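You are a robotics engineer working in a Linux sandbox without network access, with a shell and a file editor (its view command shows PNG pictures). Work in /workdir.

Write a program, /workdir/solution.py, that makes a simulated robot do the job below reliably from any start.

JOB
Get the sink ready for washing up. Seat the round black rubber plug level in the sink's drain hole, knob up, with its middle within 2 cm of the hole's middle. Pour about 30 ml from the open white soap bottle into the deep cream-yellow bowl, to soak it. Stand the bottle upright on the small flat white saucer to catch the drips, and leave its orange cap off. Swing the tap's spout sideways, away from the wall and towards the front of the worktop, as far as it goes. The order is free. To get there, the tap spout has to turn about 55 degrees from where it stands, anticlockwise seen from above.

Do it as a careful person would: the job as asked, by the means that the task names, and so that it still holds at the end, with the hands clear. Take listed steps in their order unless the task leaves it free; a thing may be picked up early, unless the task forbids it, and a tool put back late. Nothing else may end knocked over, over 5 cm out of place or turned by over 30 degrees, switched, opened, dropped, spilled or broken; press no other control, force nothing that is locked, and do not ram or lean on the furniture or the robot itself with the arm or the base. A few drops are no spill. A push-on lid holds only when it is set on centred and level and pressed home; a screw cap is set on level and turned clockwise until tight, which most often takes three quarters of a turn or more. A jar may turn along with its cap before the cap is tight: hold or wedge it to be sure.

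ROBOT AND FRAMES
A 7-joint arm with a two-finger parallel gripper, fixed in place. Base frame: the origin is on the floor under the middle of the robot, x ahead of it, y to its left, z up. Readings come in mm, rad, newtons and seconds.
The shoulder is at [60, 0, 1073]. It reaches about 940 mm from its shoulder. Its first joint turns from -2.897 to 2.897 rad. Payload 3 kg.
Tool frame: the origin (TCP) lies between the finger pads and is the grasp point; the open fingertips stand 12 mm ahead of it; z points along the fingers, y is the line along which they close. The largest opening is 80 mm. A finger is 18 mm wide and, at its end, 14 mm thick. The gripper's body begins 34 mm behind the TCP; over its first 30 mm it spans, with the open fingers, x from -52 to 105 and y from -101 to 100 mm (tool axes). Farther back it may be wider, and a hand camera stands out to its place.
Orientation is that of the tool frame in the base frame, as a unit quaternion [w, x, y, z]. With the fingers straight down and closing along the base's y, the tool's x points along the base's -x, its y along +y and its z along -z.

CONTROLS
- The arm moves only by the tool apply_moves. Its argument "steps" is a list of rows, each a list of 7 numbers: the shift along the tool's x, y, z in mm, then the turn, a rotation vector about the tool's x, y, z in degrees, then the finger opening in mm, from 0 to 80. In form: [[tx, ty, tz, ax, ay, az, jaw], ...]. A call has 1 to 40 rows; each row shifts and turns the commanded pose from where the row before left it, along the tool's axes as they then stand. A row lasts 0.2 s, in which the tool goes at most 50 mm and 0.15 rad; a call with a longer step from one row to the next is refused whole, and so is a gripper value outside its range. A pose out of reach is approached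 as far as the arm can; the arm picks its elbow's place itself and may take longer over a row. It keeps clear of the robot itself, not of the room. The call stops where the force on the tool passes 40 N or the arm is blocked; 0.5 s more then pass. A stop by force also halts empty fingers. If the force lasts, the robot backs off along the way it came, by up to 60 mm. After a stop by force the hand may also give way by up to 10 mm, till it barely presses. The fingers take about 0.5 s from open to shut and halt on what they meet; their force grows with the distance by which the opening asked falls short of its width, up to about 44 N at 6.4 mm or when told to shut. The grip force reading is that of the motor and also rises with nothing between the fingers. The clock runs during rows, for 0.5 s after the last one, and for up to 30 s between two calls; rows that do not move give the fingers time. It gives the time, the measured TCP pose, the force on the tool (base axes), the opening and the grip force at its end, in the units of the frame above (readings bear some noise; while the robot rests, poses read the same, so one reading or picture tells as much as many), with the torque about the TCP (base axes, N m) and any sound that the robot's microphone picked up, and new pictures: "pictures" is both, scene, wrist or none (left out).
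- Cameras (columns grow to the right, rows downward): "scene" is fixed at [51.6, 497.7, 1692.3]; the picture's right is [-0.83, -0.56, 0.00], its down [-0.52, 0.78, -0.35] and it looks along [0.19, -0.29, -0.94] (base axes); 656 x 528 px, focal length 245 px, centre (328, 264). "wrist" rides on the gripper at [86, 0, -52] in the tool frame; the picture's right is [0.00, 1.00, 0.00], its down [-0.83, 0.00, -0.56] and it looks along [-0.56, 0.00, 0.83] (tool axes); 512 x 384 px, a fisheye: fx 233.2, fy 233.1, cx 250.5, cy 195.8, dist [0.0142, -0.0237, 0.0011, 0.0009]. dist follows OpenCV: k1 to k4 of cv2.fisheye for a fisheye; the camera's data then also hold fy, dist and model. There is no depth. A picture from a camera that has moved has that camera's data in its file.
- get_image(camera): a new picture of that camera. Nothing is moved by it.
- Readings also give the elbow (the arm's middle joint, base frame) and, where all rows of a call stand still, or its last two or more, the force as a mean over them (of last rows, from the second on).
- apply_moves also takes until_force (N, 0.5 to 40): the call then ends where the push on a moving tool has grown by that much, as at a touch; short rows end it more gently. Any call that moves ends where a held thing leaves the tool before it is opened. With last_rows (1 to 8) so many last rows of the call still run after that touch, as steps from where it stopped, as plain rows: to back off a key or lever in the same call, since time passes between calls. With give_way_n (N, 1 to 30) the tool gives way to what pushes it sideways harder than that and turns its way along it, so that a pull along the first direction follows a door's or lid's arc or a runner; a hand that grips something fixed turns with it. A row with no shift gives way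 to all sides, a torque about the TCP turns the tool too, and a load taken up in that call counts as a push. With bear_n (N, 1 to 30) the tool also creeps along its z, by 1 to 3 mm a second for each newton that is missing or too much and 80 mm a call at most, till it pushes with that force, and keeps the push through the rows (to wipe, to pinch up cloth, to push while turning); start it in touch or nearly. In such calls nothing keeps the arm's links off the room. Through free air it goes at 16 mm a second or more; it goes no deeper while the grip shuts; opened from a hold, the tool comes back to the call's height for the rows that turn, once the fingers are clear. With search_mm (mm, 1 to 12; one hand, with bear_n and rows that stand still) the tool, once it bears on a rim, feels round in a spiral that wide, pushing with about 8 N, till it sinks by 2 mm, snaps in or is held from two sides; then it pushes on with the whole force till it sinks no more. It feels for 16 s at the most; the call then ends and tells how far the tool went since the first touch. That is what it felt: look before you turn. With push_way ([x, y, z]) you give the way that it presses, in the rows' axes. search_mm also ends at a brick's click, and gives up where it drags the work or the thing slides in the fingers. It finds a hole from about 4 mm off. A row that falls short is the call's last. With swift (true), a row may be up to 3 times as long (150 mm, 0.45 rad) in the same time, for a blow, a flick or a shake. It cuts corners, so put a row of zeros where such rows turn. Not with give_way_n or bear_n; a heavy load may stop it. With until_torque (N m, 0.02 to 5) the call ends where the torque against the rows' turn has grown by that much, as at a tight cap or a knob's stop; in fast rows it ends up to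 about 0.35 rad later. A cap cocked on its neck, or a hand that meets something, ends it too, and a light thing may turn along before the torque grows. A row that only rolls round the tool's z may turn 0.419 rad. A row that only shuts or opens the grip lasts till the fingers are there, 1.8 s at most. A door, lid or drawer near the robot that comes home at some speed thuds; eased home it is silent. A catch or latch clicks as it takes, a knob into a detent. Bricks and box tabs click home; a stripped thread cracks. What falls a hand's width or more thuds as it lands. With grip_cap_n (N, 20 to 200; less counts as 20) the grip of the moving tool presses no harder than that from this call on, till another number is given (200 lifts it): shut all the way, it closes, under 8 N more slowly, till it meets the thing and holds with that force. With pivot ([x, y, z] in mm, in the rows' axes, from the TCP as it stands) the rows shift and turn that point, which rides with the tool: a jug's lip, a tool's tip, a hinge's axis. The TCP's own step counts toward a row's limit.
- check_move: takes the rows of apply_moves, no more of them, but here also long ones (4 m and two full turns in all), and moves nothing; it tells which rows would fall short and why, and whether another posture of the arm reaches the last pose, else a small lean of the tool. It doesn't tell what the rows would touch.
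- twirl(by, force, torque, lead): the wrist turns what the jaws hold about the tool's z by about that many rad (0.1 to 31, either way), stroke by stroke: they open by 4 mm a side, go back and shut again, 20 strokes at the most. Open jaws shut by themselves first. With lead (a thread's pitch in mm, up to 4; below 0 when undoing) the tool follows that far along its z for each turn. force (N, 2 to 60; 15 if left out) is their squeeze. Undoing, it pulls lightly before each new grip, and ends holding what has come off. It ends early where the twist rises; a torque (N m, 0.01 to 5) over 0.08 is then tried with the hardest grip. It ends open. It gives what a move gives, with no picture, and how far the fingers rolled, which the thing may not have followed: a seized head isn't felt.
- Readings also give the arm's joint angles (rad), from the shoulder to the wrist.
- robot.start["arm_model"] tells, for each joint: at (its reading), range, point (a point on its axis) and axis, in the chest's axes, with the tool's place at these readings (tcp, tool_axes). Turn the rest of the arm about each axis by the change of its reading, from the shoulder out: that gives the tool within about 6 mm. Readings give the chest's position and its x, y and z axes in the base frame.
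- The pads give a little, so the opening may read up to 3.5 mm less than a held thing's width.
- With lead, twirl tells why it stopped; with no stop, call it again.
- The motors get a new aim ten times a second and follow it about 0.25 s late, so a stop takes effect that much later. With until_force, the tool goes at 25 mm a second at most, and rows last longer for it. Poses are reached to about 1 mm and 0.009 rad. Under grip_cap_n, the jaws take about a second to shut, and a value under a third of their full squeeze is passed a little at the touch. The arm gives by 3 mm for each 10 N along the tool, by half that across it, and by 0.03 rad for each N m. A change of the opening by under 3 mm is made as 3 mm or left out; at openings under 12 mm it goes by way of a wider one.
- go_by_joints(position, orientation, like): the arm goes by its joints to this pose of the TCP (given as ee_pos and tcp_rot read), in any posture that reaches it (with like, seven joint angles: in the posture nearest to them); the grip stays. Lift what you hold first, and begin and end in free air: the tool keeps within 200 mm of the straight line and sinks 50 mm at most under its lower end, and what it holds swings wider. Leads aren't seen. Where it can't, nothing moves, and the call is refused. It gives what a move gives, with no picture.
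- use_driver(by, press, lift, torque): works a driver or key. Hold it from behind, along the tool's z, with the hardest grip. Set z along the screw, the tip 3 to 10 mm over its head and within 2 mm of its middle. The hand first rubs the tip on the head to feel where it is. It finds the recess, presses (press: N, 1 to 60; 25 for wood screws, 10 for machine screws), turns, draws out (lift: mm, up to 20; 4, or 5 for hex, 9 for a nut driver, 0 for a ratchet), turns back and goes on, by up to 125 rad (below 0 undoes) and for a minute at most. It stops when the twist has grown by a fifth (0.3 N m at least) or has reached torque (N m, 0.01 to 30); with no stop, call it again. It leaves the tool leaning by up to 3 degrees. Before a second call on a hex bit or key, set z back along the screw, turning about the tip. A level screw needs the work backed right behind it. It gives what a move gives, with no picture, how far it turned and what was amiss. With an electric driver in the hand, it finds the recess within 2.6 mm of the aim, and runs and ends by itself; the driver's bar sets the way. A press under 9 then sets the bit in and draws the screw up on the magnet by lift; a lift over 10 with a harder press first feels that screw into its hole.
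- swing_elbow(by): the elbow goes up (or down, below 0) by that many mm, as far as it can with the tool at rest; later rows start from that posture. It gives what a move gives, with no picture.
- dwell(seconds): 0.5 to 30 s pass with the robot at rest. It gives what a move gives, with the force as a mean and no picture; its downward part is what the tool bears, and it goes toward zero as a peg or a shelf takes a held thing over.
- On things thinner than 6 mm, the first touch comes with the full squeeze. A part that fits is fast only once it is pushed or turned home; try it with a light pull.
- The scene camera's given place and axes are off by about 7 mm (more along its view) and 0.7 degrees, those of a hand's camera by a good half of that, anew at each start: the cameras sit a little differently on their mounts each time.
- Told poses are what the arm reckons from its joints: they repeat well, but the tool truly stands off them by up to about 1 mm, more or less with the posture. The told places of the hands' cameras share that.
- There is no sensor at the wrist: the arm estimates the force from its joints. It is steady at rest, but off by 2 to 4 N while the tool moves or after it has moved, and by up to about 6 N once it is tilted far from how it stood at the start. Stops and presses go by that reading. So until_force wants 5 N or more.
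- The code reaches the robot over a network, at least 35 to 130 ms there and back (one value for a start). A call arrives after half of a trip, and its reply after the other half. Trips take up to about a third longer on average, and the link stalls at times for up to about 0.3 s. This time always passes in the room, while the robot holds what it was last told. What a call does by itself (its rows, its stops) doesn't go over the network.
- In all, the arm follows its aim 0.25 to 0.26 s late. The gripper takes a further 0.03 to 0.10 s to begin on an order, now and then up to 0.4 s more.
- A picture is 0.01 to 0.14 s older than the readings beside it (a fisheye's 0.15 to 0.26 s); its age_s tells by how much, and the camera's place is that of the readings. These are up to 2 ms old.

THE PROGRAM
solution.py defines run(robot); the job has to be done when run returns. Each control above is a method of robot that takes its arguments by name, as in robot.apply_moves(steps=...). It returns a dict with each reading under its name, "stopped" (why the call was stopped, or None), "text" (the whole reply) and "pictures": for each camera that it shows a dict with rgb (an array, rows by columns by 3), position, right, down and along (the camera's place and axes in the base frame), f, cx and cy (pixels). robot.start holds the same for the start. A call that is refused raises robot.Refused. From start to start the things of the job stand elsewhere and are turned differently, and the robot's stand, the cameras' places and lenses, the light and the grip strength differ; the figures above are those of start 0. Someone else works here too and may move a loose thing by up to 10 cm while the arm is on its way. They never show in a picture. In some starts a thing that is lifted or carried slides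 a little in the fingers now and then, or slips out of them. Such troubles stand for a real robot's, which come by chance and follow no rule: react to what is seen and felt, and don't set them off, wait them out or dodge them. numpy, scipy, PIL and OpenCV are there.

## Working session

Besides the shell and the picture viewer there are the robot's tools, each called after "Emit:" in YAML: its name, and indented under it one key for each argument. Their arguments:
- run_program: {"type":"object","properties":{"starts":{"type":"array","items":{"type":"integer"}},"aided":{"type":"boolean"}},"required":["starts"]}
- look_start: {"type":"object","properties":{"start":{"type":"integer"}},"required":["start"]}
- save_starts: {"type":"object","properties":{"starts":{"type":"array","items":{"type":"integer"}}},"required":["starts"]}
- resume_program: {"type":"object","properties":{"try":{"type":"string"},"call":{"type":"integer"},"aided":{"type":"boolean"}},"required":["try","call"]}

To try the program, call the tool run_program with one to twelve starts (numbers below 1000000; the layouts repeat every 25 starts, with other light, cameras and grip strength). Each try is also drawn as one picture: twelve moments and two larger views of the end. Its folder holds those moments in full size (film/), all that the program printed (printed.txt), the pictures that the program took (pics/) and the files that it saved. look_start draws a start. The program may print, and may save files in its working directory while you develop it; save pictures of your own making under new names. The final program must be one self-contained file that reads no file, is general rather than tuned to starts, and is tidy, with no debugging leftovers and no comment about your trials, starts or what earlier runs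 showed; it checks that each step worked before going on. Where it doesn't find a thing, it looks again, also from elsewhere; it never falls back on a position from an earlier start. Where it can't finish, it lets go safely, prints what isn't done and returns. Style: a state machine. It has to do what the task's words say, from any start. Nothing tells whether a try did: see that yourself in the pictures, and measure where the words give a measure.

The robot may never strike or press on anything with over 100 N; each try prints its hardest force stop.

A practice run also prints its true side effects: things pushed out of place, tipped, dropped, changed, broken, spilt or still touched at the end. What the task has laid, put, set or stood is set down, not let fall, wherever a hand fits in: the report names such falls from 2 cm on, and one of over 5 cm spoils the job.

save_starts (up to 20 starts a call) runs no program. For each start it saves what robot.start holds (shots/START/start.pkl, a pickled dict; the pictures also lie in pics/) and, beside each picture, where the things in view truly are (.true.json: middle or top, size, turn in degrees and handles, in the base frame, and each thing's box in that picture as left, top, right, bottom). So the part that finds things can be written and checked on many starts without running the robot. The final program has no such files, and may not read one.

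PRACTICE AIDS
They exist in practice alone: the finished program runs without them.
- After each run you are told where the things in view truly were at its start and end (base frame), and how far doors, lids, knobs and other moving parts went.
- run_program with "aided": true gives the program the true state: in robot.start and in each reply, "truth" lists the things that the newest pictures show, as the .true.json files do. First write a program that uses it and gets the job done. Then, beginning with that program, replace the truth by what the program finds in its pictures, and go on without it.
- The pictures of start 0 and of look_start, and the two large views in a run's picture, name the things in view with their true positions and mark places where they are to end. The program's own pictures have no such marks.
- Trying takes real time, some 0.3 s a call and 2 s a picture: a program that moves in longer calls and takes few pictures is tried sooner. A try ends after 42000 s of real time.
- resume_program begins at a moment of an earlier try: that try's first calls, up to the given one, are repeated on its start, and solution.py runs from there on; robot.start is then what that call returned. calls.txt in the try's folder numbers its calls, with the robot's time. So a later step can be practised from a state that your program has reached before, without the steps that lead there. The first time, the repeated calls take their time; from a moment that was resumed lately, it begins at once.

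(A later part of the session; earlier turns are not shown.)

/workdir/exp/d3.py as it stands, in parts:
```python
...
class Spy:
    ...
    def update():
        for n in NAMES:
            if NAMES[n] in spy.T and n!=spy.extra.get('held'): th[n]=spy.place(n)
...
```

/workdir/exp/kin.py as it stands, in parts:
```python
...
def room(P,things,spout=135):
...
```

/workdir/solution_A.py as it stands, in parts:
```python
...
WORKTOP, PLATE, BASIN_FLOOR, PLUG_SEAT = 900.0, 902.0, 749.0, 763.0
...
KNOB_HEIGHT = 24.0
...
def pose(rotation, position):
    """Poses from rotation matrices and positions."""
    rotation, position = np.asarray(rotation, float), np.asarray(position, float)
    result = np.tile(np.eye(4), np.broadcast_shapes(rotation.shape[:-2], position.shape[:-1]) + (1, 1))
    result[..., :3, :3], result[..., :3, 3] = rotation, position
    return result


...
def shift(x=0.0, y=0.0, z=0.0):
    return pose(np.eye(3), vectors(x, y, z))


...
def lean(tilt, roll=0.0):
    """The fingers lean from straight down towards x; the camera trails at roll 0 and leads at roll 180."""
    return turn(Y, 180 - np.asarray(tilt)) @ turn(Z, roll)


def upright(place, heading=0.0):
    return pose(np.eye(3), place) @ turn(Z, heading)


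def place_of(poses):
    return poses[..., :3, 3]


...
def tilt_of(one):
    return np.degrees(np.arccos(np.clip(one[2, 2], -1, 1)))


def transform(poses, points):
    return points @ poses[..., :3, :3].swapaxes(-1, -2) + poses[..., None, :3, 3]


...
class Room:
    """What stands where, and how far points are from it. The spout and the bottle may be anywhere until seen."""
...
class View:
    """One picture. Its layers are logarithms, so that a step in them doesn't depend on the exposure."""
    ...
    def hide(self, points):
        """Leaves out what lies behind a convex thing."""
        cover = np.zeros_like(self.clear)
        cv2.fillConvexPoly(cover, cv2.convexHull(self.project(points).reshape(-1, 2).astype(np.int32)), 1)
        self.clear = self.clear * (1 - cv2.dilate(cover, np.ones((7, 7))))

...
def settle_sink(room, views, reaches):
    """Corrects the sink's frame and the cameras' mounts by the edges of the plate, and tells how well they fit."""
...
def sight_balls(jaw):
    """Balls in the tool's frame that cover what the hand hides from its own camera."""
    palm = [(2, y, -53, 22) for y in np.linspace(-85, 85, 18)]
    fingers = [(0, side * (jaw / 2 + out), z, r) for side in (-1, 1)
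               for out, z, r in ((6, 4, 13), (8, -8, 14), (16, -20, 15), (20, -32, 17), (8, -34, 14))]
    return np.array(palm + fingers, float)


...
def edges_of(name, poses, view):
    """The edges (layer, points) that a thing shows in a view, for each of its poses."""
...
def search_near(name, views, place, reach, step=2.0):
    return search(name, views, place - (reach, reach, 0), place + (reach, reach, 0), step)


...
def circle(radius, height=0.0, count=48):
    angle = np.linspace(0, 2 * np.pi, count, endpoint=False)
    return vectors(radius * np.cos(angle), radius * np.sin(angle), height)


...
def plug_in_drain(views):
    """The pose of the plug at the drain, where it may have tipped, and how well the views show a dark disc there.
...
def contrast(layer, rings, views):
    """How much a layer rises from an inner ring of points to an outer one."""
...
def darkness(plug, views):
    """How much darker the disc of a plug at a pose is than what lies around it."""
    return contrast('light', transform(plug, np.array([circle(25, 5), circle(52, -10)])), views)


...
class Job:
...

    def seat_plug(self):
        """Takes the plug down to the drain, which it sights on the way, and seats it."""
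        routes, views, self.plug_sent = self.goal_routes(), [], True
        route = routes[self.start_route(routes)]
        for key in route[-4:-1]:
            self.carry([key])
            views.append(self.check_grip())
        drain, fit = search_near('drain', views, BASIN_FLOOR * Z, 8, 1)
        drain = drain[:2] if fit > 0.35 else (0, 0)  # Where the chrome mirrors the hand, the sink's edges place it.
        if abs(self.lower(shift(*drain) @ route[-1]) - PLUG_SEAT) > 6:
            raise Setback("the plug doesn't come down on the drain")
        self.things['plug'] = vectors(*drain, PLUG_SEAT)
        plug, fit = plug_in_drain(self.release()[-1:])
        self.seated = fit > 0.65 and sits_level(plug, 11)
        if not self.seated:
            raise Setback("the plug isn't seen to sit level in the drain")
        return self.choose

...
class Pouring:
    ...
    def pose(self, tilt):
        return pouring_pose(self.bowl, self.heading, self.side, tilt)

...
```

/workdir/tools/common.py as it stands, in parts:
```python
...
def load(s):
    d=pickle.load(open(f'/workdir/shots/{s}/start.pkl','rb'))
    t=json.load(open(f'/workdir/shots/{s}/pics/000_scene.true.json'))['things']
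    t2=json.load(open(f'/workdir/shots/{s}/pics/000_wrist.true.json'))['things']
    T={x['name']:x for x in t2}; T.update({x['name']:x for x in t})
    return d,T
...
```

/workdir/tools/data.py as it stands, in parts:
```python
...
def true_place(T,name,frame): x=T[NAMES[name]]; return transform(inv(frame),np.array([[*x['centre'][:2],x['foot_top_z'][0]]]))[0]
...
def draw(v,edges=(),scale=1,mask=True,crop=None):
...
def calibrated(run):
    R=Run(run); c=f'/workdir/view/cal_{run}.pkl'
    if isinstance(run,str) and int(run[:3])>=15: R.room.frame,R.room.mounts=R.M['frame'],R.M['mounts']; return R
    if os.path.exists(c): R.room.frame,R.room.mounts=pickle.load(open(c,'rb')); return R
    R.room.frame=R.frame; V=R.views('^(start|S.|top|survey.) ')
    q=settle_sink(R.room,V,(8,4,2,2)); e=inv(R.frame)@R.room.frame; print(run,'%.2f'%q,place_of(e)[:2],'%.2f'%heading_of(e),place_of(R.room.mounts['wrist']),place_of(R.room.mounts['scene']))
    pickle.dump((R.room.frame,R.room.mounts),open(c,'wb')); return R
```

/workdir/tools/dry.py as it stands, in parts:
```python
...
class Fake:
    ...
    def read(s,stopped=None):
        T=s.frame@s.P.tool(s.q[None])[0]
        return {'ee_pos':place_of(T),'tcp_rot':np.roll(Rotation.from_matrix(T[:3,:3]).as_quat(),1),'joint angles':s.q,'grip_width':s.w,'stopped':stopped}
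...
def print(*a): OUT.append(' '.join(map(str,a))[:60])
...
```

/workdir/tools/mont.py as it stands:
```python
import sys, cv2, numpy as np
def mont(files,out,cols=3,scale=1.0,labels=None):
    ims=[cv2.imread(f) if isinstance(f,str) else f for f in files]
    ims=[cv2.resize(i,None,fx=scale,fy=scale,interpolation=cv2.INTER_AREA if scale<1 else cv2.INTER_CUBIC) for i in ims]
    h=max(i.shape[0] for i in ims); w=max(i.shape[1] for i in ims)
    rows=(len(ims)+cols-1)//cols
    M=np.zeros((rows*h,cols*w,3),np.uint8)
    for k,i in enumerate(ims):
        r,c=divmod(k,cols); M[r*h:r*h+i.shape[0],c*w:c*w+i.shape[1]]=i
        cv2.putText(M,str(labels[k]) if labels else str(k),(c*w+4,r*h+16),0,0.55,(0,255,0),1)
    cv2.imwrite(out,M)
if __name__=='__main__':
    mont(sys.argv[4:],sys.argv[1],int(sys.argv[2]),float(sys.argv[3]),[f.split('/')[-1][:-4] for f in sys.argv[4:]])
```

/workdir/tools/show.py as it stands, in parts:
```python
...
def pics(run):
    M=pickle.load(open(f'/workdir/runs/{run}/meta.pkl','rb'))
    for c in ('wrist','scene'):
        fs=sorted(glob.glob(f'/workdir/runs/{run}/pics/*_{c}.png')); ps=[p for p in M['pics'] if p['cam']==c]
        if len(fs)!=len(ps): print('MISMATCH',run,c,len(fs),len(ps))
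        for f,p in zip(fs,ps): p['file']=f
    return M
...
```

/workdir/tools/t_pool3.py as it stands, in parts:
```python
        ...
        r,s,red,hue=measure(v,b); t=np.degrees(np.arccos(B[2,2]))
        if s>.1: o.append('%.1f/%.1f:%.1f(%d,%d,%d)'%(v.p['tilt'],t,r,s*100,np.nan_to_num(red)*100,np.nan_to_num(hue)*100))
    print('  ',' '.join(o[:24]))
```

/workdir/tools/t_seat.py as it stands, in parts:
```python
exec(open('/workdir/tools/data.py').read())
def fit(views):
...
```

```bash
cd /workdir
cp solution.py solution_A.py; ls runs/025_start102 runs/025_start102/film; ls runs/025_start102/pics | wc -l; ls runs/025_start102/pics | tail -8; cat runs/025_start102/pics/$(ls runs/025_start102/pics | grep wrist.json | tail -1) | head -c 900; cat tools/show.py | head -30
```

```text
runs/025_start102:
calls.txt
film
film.png
pics
printed.txt
solution.py

runs/025_start102/film:
00_0s.png
01_19s.png
02_46s.png
03_77s.png
04_99s.png
05_126s.png
06_159s.png
07_198s.png
08_253s.png
09_316s.png
10_387s.png
11_454s.png
180
356_wrist.json
356_wrist.png
360_wrist.json
360_wrist.png
365_wrist.json
365_wrist.png
367_scene.json
367_scene.png
{"position": [474.3, 410.0, 1324.7], "right": [0.9402, 0.3404, 0.0025], "down": [0.3402, -0.9391, -0.0489], "along": [-0.0143, 0.0469, -0.9988], "f": 233.2, "cx": 250.5, "cy": 195.8, "fy": 233.1, "dist": [0.0142, -0.0237, 0.0011, 0.0009], "model": "fisheye", "age_s": 0.246}import sys,pickle,cv2,re,glob; sys.path.insert(0,'/workdir/tools'); from mont import mont
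def pics(run):
    M=pickle.load(open(f'/workdir/runs/{run}/meta.pkl','rb'))
    for c in ('wrist','scene'):
        fs=sorted(glob.glob(f'/workdir/runs/{run}/pics/*_{c}.png')); ps=[p for p in M['pics'] if p['cam']==c]
        if len(fs)!=len(ps): print('MISMATCH',run,c,len(fs),len(ps))
        for f,p in zip(fs,ps): p['file']=f
    return M
if __name__=='__main__':
    ims=[];lab=[]
    for run in sys.argv[4:]:
        for p in pics(run)['pics']:
            if 'file' in p and re.search(sys.argv[1],p['tag']+' '+p['cam']): ims.append(cv2.resize(cv2.imread(p['file']),(512,384))); lab.append(f"{run[9:]}:{p['n']} {p['tag']}")
    print(len(ims)); mont(ims,'view/a.png',int(sys.argv[2]),float(sys.argv[3]),lab)
```

View /workdir/runs/025_start108/film.png

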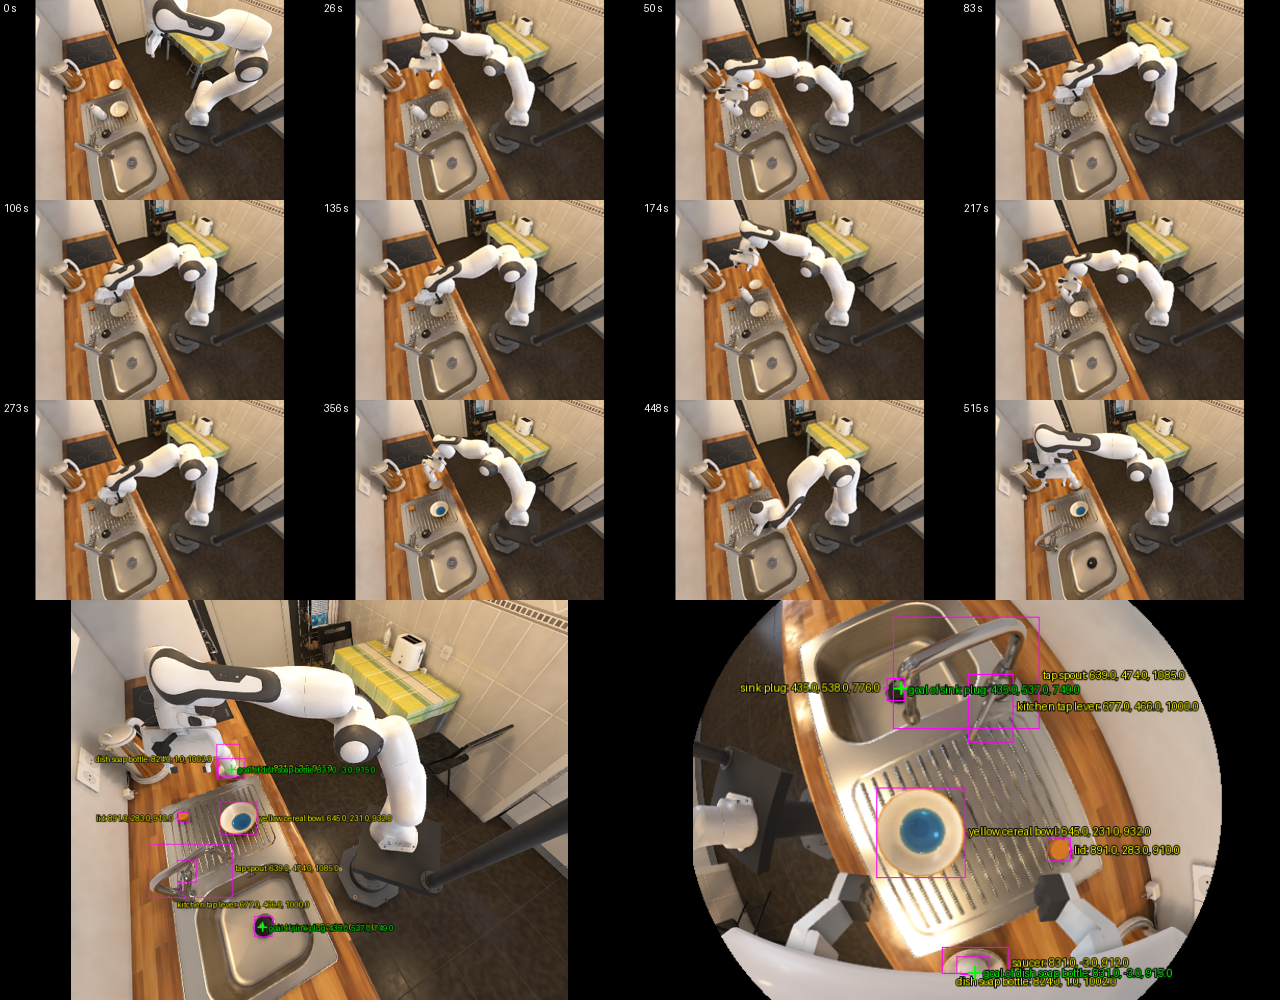

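```bash
cd /workdir && export OMP_NUM_THREADS=1 OPENBLAS_NUM_THREADS=1 && cat > tools/raw.py <<'E'
"""loader for runs of the final build (no meta.pkl): Raw(run, sink_xy, sink_turn)"""
exec(open('/workdir/tools/data.py').read())
import json
class Raw:
    def __init__(s,run,xy,yaw,cal=True):
        s.room=Room((0,0,0)); s.true=upright([*xy,0],yaw+180); s.room.frame=s.true; s.pics=[]
        for f in sorted(glob.glob(f'/workdir/runs/{run}/pics/*.png')):
            p=json.load(open(f[:-3]+'json')); p.update(file=f,n=int(f.split('/')[-1][:3]),cam=f[-9:-4]); s.pics.append(p)
        s.by={p['n']:p for p in s.pics}
        if cal:
            k=[i for i,p in enumerate(s.pics) if p['cam']=='scene'][1]
            settle_sink(s.room,[s.view(p) for p in s.pics[:k+1]],(8,4,2,2))
    def view(s,p,width=80):
        p=s.by[p] if isinstance(p,int) else p
        if 'rgb' not in p: p['rgb']=cv2.imread(p['file'])[...,::-1].copy()
        tool=np.eye(4); balls=(np.array([[0,0,-9000.]]),np.ones(1))
        if p['cam']=='wrist':
            cam=pose(np.transpose([p['right'],p['down'],p['along']]),p['position'])
            tool=cam@inv(pose(np.transpose([[0,1,0],[-.829,0,-.559],[-.559,0,.829]]),[86,0,-52]))
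            b=sight_balls(width); balls=(transform(inv(s.room.frame)@tool,b[:,:3]),b[:,3])
        v=View(p,s.room,tool,balls); v.p=p; return v
    def place(s,xyz): return transform(inv(s.room.frame),np.array([xyz],float))[0]
    def list(s): return ' '.join('%d%s'%(p['n'],'S' if p['cam']=='scene' else '(%d,%d,%d)'%tuple(s.place(p['position'])/10)) for p in s.pics)
def sheet(R,ns,cols=4,scale=.6,crop=None):
    ims=[]
    for n in ns:
        im=cv2.resize(cv2.imread(R.by[n]['file']),(512,384)); im=cv2.resize(im,None,fx=scale,fy=scale,interpolation=cv2.INTER_AREA); cv2.putText(im,str(n),(3,16),0,.55,(0,255,0),2); ims.append(im)
    return ims
def save(ims,cols):
    while len(ims)%cols: ims.append(ims[0]*0)
    cv2.imwrite('/workdir/view/a.png',np.vstack([np.hstack(ims[i:i+cols]) for i in range(0,len(ims),cols)]))
E
python - <<'E'
exec(open('/workdir/tools/raw.py').read())
A=Raw('025_start108',(435,537),-135,False); B=Raw('025_start102',(223,679),-135,False); C=Raw('025_start110',(153,679),-135,False)
print(' '.join(A.list().split()[:26])); print(' '.join(B.list().split()[-34:])); print(' '.join(C.list().split()[:7]))
E
```

```text
0S 0(-47,-34,137) 3(-25,-15,128) 8(-26,-65,123) 12(-1,-36,132) 14S 19(0,-50,124) 23(0,-50,115) 26(2,-47,114) 29(3,-44,113) 33(6,-40,111) 38(6,-40,111) 41(6,-40,112) 45(6,-40,118) 49(-6,-38,119) 53(-8,-36,114) 56(-9,-36,111) 60(-8,-34,109) 64(-8,-34,109) 67(-8,-34,109) 71(-8,-34,109) 75(-8,-34,109) 78(-8,-34,108) 82(-9,-34,108) 86(-9,-34,108) 89(-9,-34,108)
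217(-9,-20,110) 224(-15,-16,111) 227(-14,-16,108) 230(-14,-16,104) 234(-13,-17,101) 237(-15,-16,111) 239S 245(-25,-15,128) 250(-25,-65,125) 256(-1,-36,132) 258S 283(-9,-33,114) 286(-9,-33,111) 289(-9,-33,107) 292(-10,-33,104) 295(-9,-33,114) 297S 302(-9,-33,114) 305(-9,-33,111) 308(-9,-33,107) 311(-10,-34,104) 318(-11,-34,100) 321(-11,-34,106) 324(-17,-20,106) 327(-17,1,100) 330(-12,3,94) 334(-6,3,89) 337(-5,3,86) 343(-4,3,90) 346(-4,2,96) 356(-25,-15,128) 360(-25,-65,125) 365(-1,-36,132) 367S
0S 0(-30,3,137) 3(-26,-15,128) 8(-26,-65,125) 15(-2,-37,132) 17S 23(8,-51,124)
```

```bash
cd /workdir && export OMP_NUM_THREADS=1 OPENBLAS_NUM_THREADS=1 && python - <<'E'
exec(open('/workdir/tools/raw.py').read())
A=Raw('025_start108',(435,537),-135,False); B=Raw('025_start102',(223,679),-135,False); C=Raw('025_start110',(153,679),-135,False)
save(sheet(A,[56,60,64,67,89],scale=.7)+sheet(B,[311,318,321,327,330,334,337,343,346,356],scale=.7)+sheet(C,[3,8,15,17],scale=.7)+sheet(B,[365],scale=.7),5)
E
```

```text
(no output)
```

View /workdir/view/a.png

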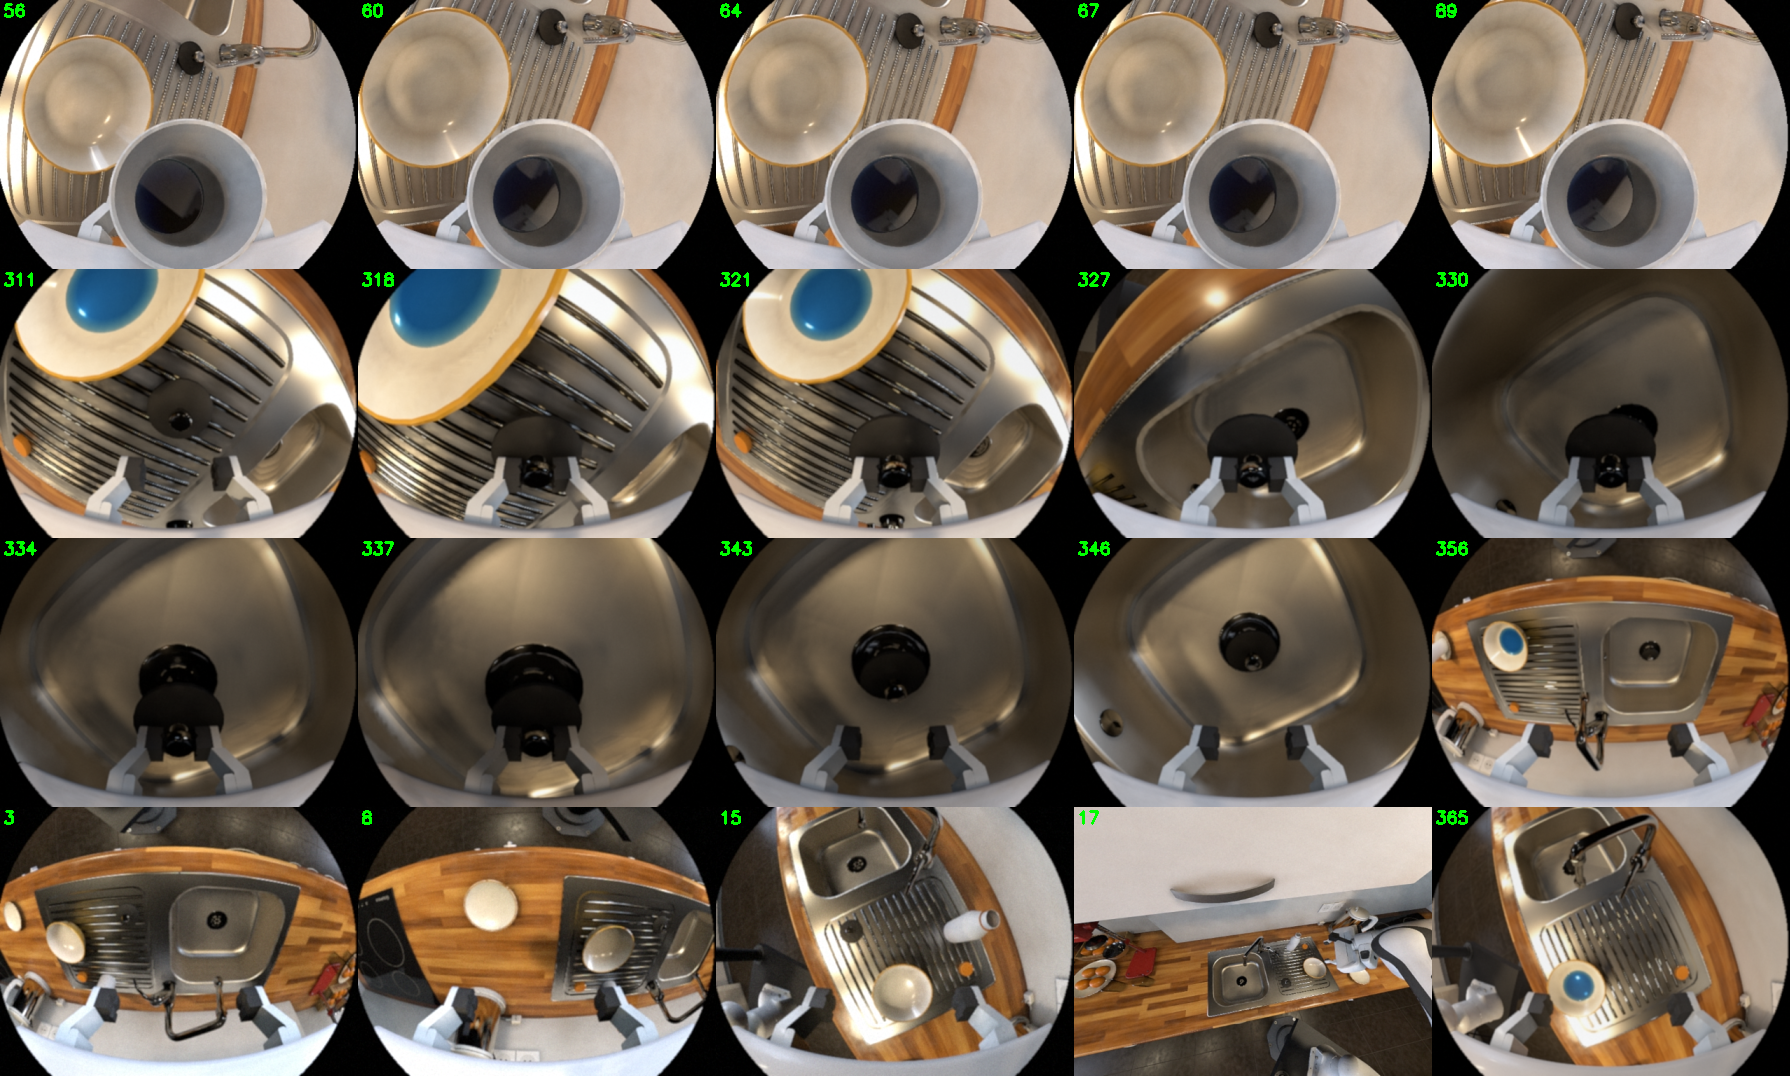

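```bash
cd /workdir && export OMP_NUM_THREADS=1 OPENBLAS_NUM_THREADS=1 && grep -n "BY_KNOB\b\|BY_KNOB =\|def drain_routes" -A0 src/c_plan.py; sed -n '/^Hold/,/^def lookouts/p' src/c_plan.py | head -75; python - <<'E'
exec(open('/workdir/tools/raw.py').read())
B=Raw('025_start102',(223,679),-135); print('frame err',place_of(inv(B.true)@B.room.frame),'drain true',B.place((223,679,749)),'plug end',B.place((234,686,774)))
V=[B.view(n,20) for n in (327,330,334)]
for v in V+[B.view(337,20)]: t=inv(B.room.frame)@v.tool; print(v.p['n'],place_of(t),t[:3,2]*100,t[:3,0]*100)
grip=shift(z=KNOB_HEIGHT)@lean(0)
for v in V:
    t=inv(B.room.frame)@v.tool; c=place_of(t)-24*Z; v.hide(c+np.vstack([circle(33), circle(33, 6)]))
print(search_near('drain',V,BASIN_FLOOR*Z,8,1))
for g in ([343],[346],[356,360,365,367]):
    pl,f=plug_in_drain([B.view(n) for n in g]); print(g,place_of(pl),'%.0f %.2f'%(tilt_of(pl),f))
v=B.view(311); print('plug before',search_near('plug',[v],place_of(inv(B.room.frame)@B.view(318).tool)*(1,1,0)+902*Z,20), 'tool 318',place_of(inv(B.room.frame)@B.view(318).tool))
E
```

```text
271:BY_KNOB = Hold('plug', 44, 19, grips_at(KNOB_HEIGHT, [0, 10, 20], [0, 180]))
--
301:def drain_routes():
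--
312:    hold = BY_BODY if name == 'bottle' else BY_KNOB
Hold = namedtuple('Hold', 'name opening width grips')
BY_BODY = Hold('bottle', 80, 58, grips_at(110, [70], [180]))
BY_NECK = Hold('bottle', 70, 34, grips_at(177, [10, 25, 40, 55], [180]))
BY_KNOB = Hold('plug', 44, 19, grips_at(KNOB_HEIGHT, [0, 10, 20], [0, 180]))
BY_KNOB_ASLANT = Hold('plug', 44, 19, grips_at(KNOB_HEIGHT + 1, [25, 35, 45, 55], [0, 180]))
BY_RIM = Hold('plug', 80, 63, grips_at(UPSET_HEIGHT, [-55, -45, -30, -20, -10], [0, 180]) @ shift(z=-3))
TURN_OVER = shift(z=UPSET_HEIGHT + 6) @ turn(Y, -75) @ shift(z=-UPSET_HEIGHT)  # Lifts the knob of an upset plug.


def approach(hold, grasps):
    """Key poses of the tool from a hover to the grasp."""
    far = grasps @ shift(z=-125)
    return stack([shift(z=90 if hold.name == 'bottle' else 30) @ far, far, grasps @ shift(z=-85),
                  grasps @ shift(z=-55), grasps])


def retreat(tool, back, rise, out):
    """Key poses of a tool that goes back along its fingers, and then up and away from the wall."""
    behind = tool @ shift(z=-back)
    return stack([tool, behind, shift(x=-out, z=rise) @ behind])


def lead_in(start, goal):
    """Key poses of a held thing that rises to the goal's height before it goes across."""
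    rise = np.maximum(place_of(goal)[..., 2] - place_of(start)[..., 2], 0)
    return stack([start, shift(z=rise) @ start, goal])


def put_routes(place, heights):
    heading, height = combinations(HEADINGS, heights)
    return stack([upright(vectors(place[0], place[1], height), heading), upright(place + SET_DOWN * Z, heading)])


def drain_routes():
    heading, x, height = combinations(HEADINGS, [-110, -65], [PLATE + 16, 975])
    return stack([upright(vectors(x, -240, height), heading), upright(vectors(x, -20, PLATE + 16), heading),
                  upright(vectors(x / 2, 0, 850), heading), upright((0, 0, PLUG_SEAT + 45), heading),
                  upright((0, 0, PLUG_SEAT + SET_DOWN), heading)])


def free_routes(room, name):
    """Routes to near spots on the drainer where the thing is easy to take."""
    spots = vectors(*combinations(np.arange(-130, 61, 24), np.arange(-540, -225, 24), [PLATE]))
    beside = room.distance(spots + 8 * Z, name, np.inf) - OUTLINES[name][0][0]
    hold = BY_BODY if name == 'bottle' else BY_KNOB
    grasps = upright(spots[:, None, None], HEADINGS[::2, None]) @ hold.grips
    worth = np.minimum(room.hand_gap(grasps, hold.opening, name, np.inf).max((1, 2)), 35) + np.minimum(beside, 30)
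    worth -= 0.1 * norm(spots - room.things[name], axis=1)
    cells = [tuple(cell) for cell in spots // 72]
    best = cheapest(np.where(beside > 12, -worth, np.inf), cells, 1, 4)
    return np.concatenate([put_routes(spots[k], (PLATE + 13,) + CARRY_HEIGHTS) for k in best])


def pouring_pose(bowl, heading, side, tilt, foot=CARRY_HEIGHTS[0]):
    """The bottle's pose with its lip over the bowl, tilted towards a side of the hand's heading."""
    slope = np.radians(tilt)
    height = np.maximum(foot + MOUTH_HEIGHT * np.cos(slope) + 16 * np.sin(slope), bowl[2] + 105)
    lip = upright(vectors(bowl[0], bowl[1], height), heading + side) @ shift(x=12)
    return lip @ turn(Y, tilt) @ shift(-MOUTH_RADIUS, 0, -MOUTH_HEIGHT) @ turn(Z, -side)


POUR_HEADINGS, POUR_SIDES, POUR_FEET = combinations(HEADINGS, [-45.0, 45.0], CARRY_HEIGHTS)


def pour_routes(bowl):
    return stack([pouring_pose(bowl, POUR_HEADINGS, POUR_SIDES, 0, POUR_FEET)]
                 + [pouring_pose(bowl, POUR_HEADINGS, POUR_SIDES, tilt) for tilt in range(0, 97, 16)])


def spout_routes(heading):
    """Routes of the tool that comes down astride the spout, swings it to the front and leaves; and their grips."""
    aside, tilt, roll = combinations([0, -30, 30], [0, 15, 30], [0, 180])
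    grips = shift(x=150, z=1110) @ turn(X, aside) @ turn(Z, 180) @ lean(tilt, roll)
    arc = upright(TAP, np.linspace(heading, SPOUT_FRONT + 2, 7)) @ grips[:, None]
    return np.concatenate([arc[:, :1] @ shift(z=-80), arc, arc[:, -1:] @ shift(z=-80)], 1), grips
frame err [ 1.8 -2.4  0. ] drain true [ -1.8   2.4 749. ] plug end [ 10.9  -0.4 774. ]
327 [-110.8  -19.3  943. ] [-14.4   8.4 -98.6] [-85.4  49.3  16.7]
330 [-56.    0.7 875. ] [-14.4   8.3 -98.6] [-85.4  49.3  16.7]
334 [ -0.7   1.7 833.3] [-15.    8.3 -98.5] [-85.4  49.2  17.1]
337 [  7.5  -0.9 800. ] [-15.    8.4 -98.5] [-85.   49.9  17.2]
(array([  6.3,  -1.9, 749. ]), np.float64(0.2565950125059945))
[343] [ 14.9   1.5 763. ] 10 0.65
[346] [ 10.2  -1.1 763. ] 7 0.64
[356, 360, 365, 367] [  7.1  -1.6 763. ] 11 0.54
plug before (array([ -46.3, -300.6,  902. ]), np.float64(0.3761695347306415)) tool 318 [ -48.  -300.7  940.7]
```

```bash
cd /workdir && export OMP_NUM_THREADS=1 OPENBLAS_NUM_THREADS=1 && python - <<'E'
exec(open('/workdir/tools/raw.py').read())
B=Raw('025_start102',(223,679),-135); d=B.place((223,679,749)); ims=[]
def show(v,d):
    v.lens['rgb']=(255*(v.lens['rgb']/255)**0.5).astype('u1'); ims.append(cv2.resize(draw(v,edges_of('drain',upright(d),v),scale=3,mask=False,crop=420),(420,420)))
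for n in (327,330,334,346): show(B.view(n,20),d)
for run in ('023_start35','022_start46'):
    R=calibrated(run); P=[p for p in R.pics if p['tag']=='seat_plug']; d=transform(inv(R.room.frame)@R.frame,np.array([[0,0,749.]]))[0]; print(run,d)
    for p in (P[-6],P[-5],P[-4],P[-1]): show(R.view(p),d)
save(ims,4)
E
grep -h "search drain" runs/02[0-3]*/log.txt | awk '{$1=$2=$3="";print}' | sed 's/true.*//' | tr -s ' ' | tr '\n' ';'
```

```text
 [ -0.1 0.1 749. ] 0.52 ; [ -1.3 -2. 749. ] 0.52 ; [ 2.1 0.4 749. ] 0.61 ; [ 1.8 0.3 749. ] 0.54 ; [ 1.4 0.9 749. ] 0.44 ; [ 1.9 1.2 749. ] 0.60 ; [ 0.7 0. 749. ] 0.57 ; [ 1.2 0.7 749. ] 0.63 ; [ 2.2 0.5 749. ] 0.59 ; [ -1. -0.5 749. ] 0.49 ; [ 1.5 1.1 749. ] 0.66 ; [ 1.4 0.7 749. ] 0.62 ; [ 0.7 1. 749. ] 0.63 ; [ 0.7 -1. 749. ] 0.48 ; [ 2.1 1.4 749. ] 0.62 ; [ 0.9 -0.1 749. ] 0.56 ; [ 1.4 0.7 749. ] 0.59 ; [ -2.7 -2. 749. ] 0.46 ; [ 1.3 1.1 749. ] 0.58 ; [ 1.2 0.8 749. ] 0.63 ; [ -1.5 -0.5 749. ] 0.49 ; [ 1.3 1.4 749. ] 0.64 ; [ -2.2 -1.4 749. ] 0.11 ; [ 1.6 0.8 749. ] 0.63 ; [ 1.8 0.8 749. ] 0.62 ; [ -0.1 -2.3 749. ] 0.53 ; [ -0.6 -2.3 749. ] 0.48 ; [ 1.8 -0.3 749. ] 0.64 ; [ 0.5 0.7 749. ] 0.64 ; [ 1.4 -0.5 749. ] 0.62 ; [ 0. -0.1 749. ] 0.45 ; [ -0.9 -0.7 749. ] 0.50 ; [ 1.7 0.2 749. ] 0.57 ; [ 1.2 0.8 749. ] 0.58 ; [ -2.3 -1.4 749. ] 0.17 ; [ 1.5 0.8 749. ] 0.62 ; [ 1.5 1.1 749. ] 0.61 ;Traceback (most recent call last):
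  File "<stdin>", line 7, in <module>
  File "<string>", line 44, in calibrated
  File "<string>", line 19, in __init__
AttributeError: 'function' object has no attribute 'pics'
```

View /workdir/view/a.png

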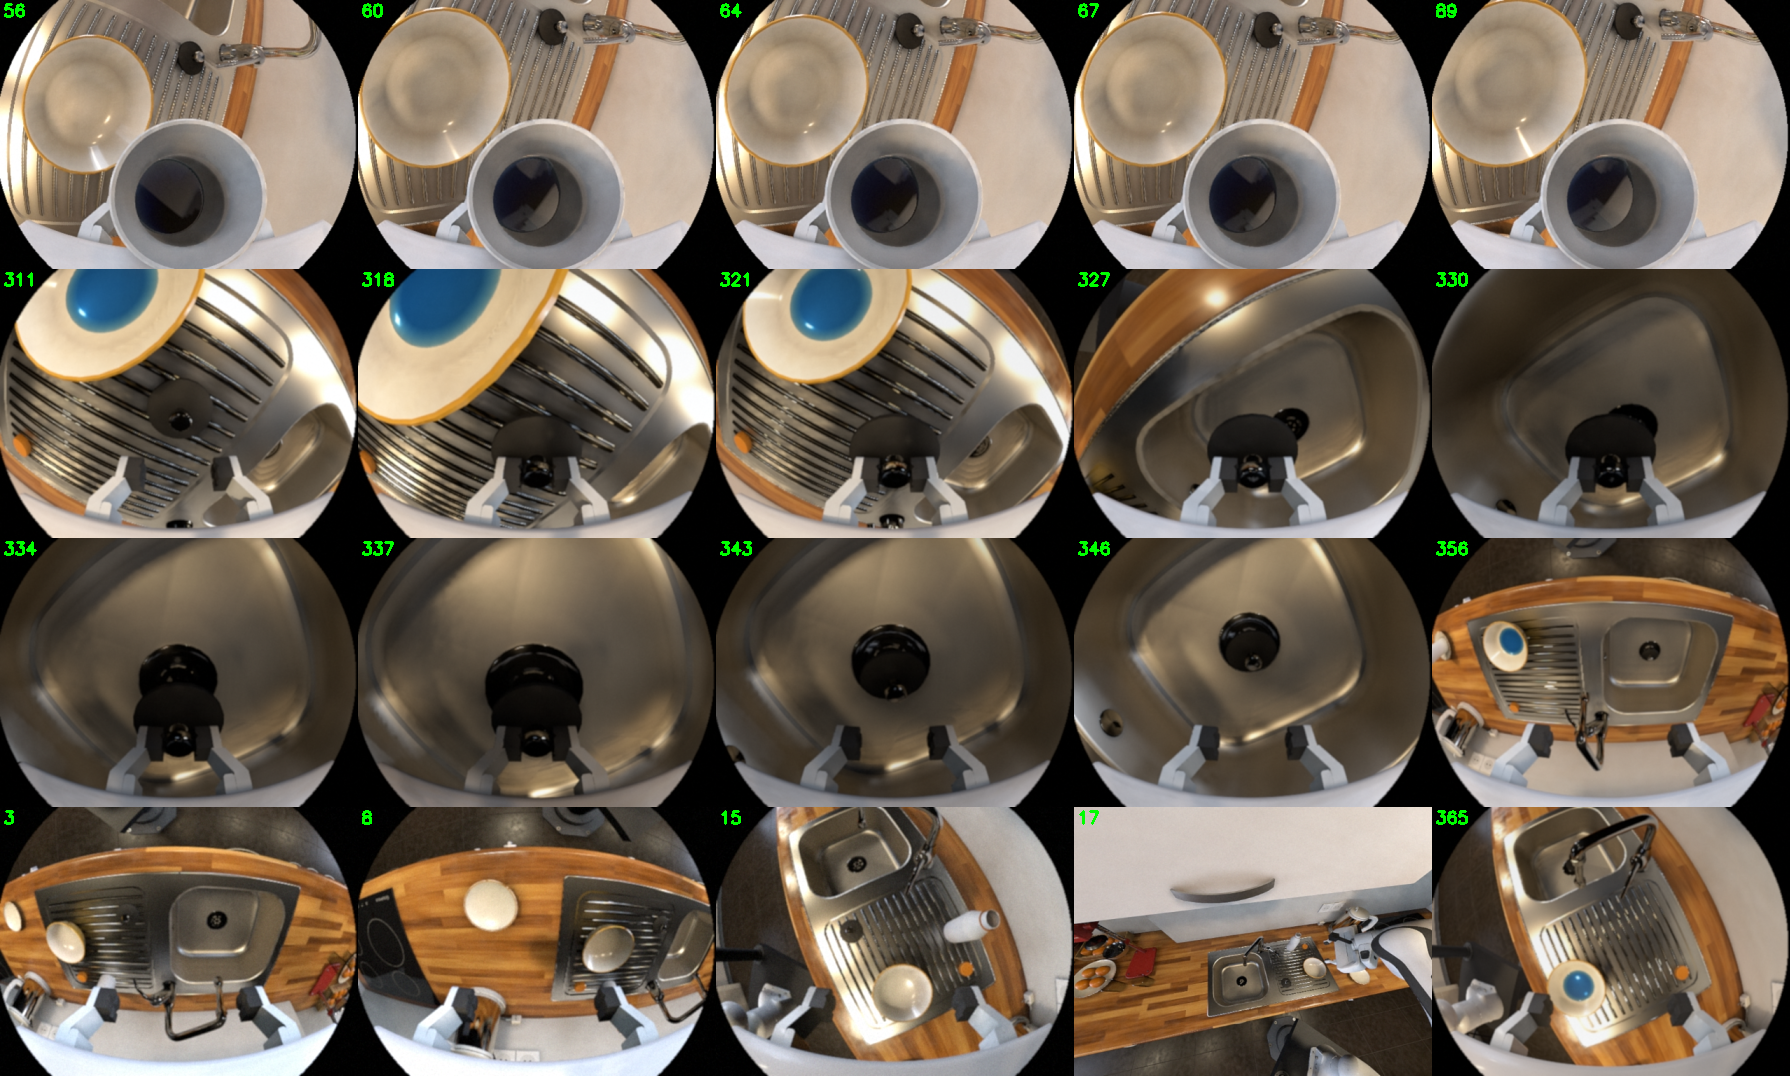

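```bash
cd /workdir && export OMP_NUM_THREADS=1 OPENBLAS_NUM_THREADS=1 && rm view/a.png && python - <<'E'
exec(open('/workdir/tools/raw.py').read())
B=Raw('025_start102',(223,679),-135); d=B.place((223,679,749)); ims=[]
def put(v,d):
    v.lens['rgb']=(255*(v.lens['rgb']/255)**0.5).astype('u1'); ims.append(draw(v,edges_of('drain',upright(d),v),scale=2.5,mask=False,crop=360))
for n in (327,330,334,346): put(B.view(n,20),d)
for run in ('023_start35','022_start46'):
    R=calibrated(run); P=[p for p in R.pics if p['tag']=='seat_plug']; d=transform(inv(R.room.frame)@R.frame,np.array([[0,0,749.]]))[0]; print(run,d)
    for p in (P[-6],P[-5],P[-4],P[-1]): put(R.view(p),d)
save(ims,4)
E
```

```text
023_start35 [ -0.5   0.3 749. ]
022_start46 [  0.3  -0.6 749. ]
```

View /workdir/view/a.png

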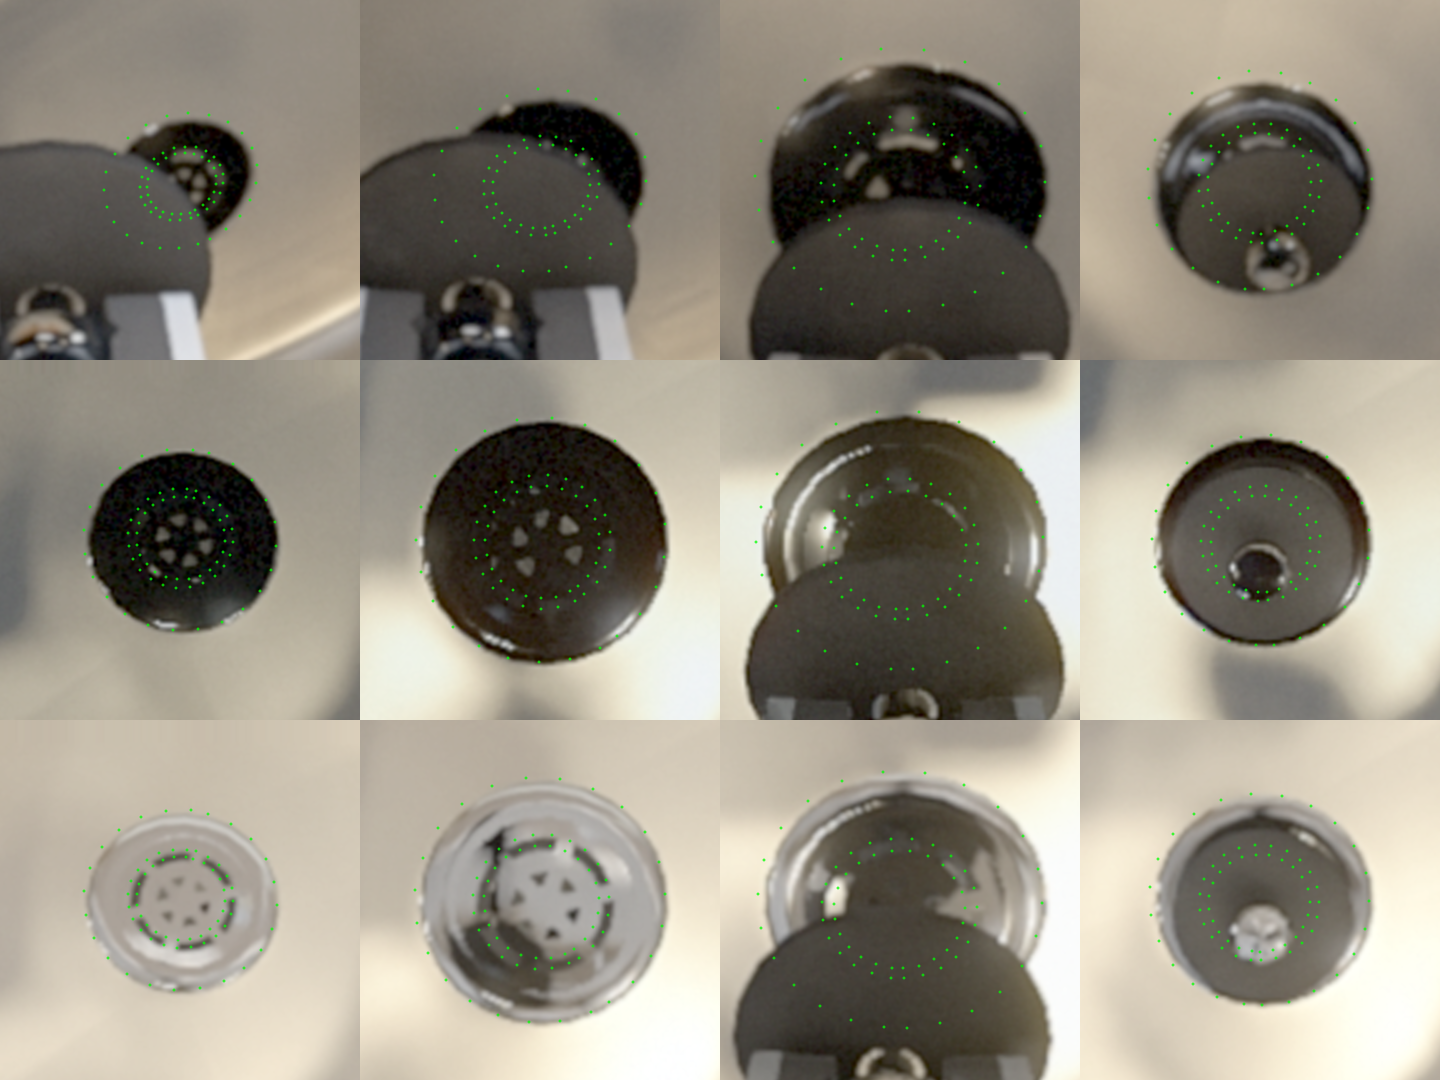

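```bash
cd /workdir && export OMP_NUM_THREADS=1 OPENBLAS_NUM_THREADS=1
cat >> tools/raw.py <<'E'
SINK25={100:(223,608,-135),101:(223,608,-135),102:(223,679,-135),103:(638,122,-180),104:(223,537,-135),105:(82,750,-135),106:(588,372,-180),107:(608,-436,135),108:(435,537,-135),109:(638,72,180),110:(153,679,-135),111:(365,608,-135)}
PLUG25={100:(419,446),101:(335,324),102:(432,532),103:(559,-175),104:(477,312),105:(242,533),106:(606,42),107:(318,-496),108:(660,424),109:(495,-288),110:(284,414),111:(429,313)}
def raw25(s): return Raw(f'025_start{s}',SINK25[s][:2],SINK25[s][2])
def surveys(R):
    G=[];cur=[]
    for p in R.pics[2:]:
        if p['cam']=='scene':
            if len(cur)>=2: G.append(cur[-3:]+[p])
            cur=[]
        elif R.place(p['position'])[2]>1215 and (not cur or norm(np.subtract(cur[-1]['position'],p['position']))>200): cur.append(p)
        else: cur=[]
    return G
E
cat > /tmp/w11.py <<'E'
exec(open('/workdir/tools/raw.py').read())
RING=np.array([circle(36,750),circle(50,750)])
o=[]
for run in sys.argv[1:]:
    if run.isdigit():
        R=raw25(int(run)); V=[R.view(p) for p in surveys(R)[0]]; t=R.place((*PLUG25[int(run)],902))
    else:
        R=calibrated(run); g=[]
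        for p in R.pics:
            if p['tag']=='survey':
                g.append(p)
                if p['cam']=='scene': break
        V=[R.view(p) for p in g]; t=true_place(g[-1]['T'],'plug',R.room.frame)
    p,f=search_near('plug',V,t,6); e=inv(R.true if run.isdigit() else R.frame)@R.room.frame
    o.append('%s r%.2f p%.2f d%.1f e%.1f'%(run[-3:].strip('t'),contrast('light',RING,V),f,darkness(upright(p),V),norm(place_of(e)[:2])))
print(' | '.join(o))
E
(python /tmp/w11.py $(seq 100 111) $(cd runs; ls -d 017* 020*) > /tmp/a.txt 2>&1 &  python /tmp/w11.py $(cd runs; ls -d 021* 022*) > /tmp/b.txt 2>&1; wait); cat /tmp/a.txt /tmp/b.txt; sed -n '/^def lookouts/,/^$/p' src/c_plan.py
```

```text
100 r0.12 p0.87 d0.9 e0.7 | 101 r0.15 p0.83 d0.8 e0.1 | 102 r1.08 p0.84 d0.6 e3.0 | 103 r0.10 p0.79 d0.7 e0.3 | 104 r0.19 p0.82 d0.8 e1.5 | 105 r0.18 p0.86 d0.8 e1.3 | 106 r0.18 p0.82 d0.8 e0.5 | 107 r0.14 p0.85 d0.8 e1.9 | 108 r0.17 p0.84 d1.0 e1.6 | 109 r0.20 p0.82 d0.7 e1.8 | 110 r0.86 p0.47 d0.5 e2.3 | 111 r0.26 p0.84 d0.9 e0.9 | rt1 r0.20 p0.84 d0.8 e1.4 | 11 r0.22 p0.86 d0.9 e0.9 | 13 r0.17 p0.75 d0.9 e0.7 | 14 r0.21 p0.85 d0.9 e1.1 | 16 r0.18 p0.86 d0.9 e0.9 | 19 r0.18 p0.79 d0.8 e2.1 | 20 r0.16 p0.85 d0.9 e1.1 | 22 r0.24 p0.81 d0.9 e1.0 | 23 r0.16 p0.82 d0.8 e1.3 | 24 r0.22 p0.80 d0.7 e1.6 | rt4 r0.21 p0.82 d0.7 e1.8 | rt5 r0.10 p0.83 d0.8 e0.9 | 25 r0.11 p0.86 d0.9 e1.9 | 27 r0.21 p0.87 d0.9 e1.0 | 28 r0.18 p0.74 d0.6 e1.4 | 31 r0.51 p0.79 d0.6 e0.8 | 32 r0.25 p0.84 d0.8 e2.2 | 33 r0.18 p0.79 d0.9 e3.4 | 34 r0.12 p0.82 d0.7 e0.8 | 35 r1.22 p0.65 d0.5 e0.3 | 37 r0.17 p0.87 d0.9 e0.6 | 40 r0.23 p0.85 d0.8 e0.6 | 42 r0.23 p0.85 d0.8 e0.7 | 44 r0.12 p0.80 d0.9 e1.8
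26 r0.07 p0.82 d0.8 e1.0 | 29 r0.12 p0.83 d0.8 e1.2 | 30 r0.09 p0.85 d0.8 e1.1 | 33 r0.17 p0.80 d0.9 e3.5 | 34 r0.14 p0.82 d0.7 e0.6 | 35 r1.19 p0.69 d0.5 e0.3 | 36 r0.09 p0.84 d0.9 e0.4 | 38 r0.17 p0.82 d0.9 e1.2 | 39 r0.10 p0.80 d0.8 e1.1 | 41 r0.08 p0.86 d0.8 e0.3 | 43 r0.19 p0.83 d0.9 e1.5 | 44 r0.13 p0.79 d0.9 e1.7 | 35 r1.22 p0.63 d0.5 e0.2 | 36 r0.11 p0.84 d0.9 e0.5 | 39 r0.10 p0.79 d0.8 e0.8 | 45 r0.25 p0.85 d0.8 e1.8 | 46 r0.18 p0.82 d0.8 e0.6 | 47 r0.21 p0.80 d0.8 e1.0 | 48 r0.08 p0.80 d0.8 e1.7 | 49 r0.17 p0.81 d0.7 e0.6 | 50 r0.19 p0.87 d0.8 e1.1 | 51 r0.19 p0.84 d0.8 e1.1 | 52 r0.23 p0.86 d0.9 e1.5 | 53 r0.24 p0.77 d0.7 e1.6
def lookouts(swerve):
    """For each of three views over the basin, the worktop and the drainer: tool poses that give it, best first."""
    more, slant, aside = combinations([0, 60, 120], [0, 12], [0, -25, 25])
    return [upright(vectors(-170 - more / 2, -150 - more, 1230), swerve + aside) @ lean(slant),
            upright(vectors(-170 - more / 2, -650 + more, 1200), aside - swerve) @ lean(slant),
            upright(vectors(-30 - more, -400, 1230), 90 + 4 * swerve + aside) @ lean(25 + slant, 180)]
```

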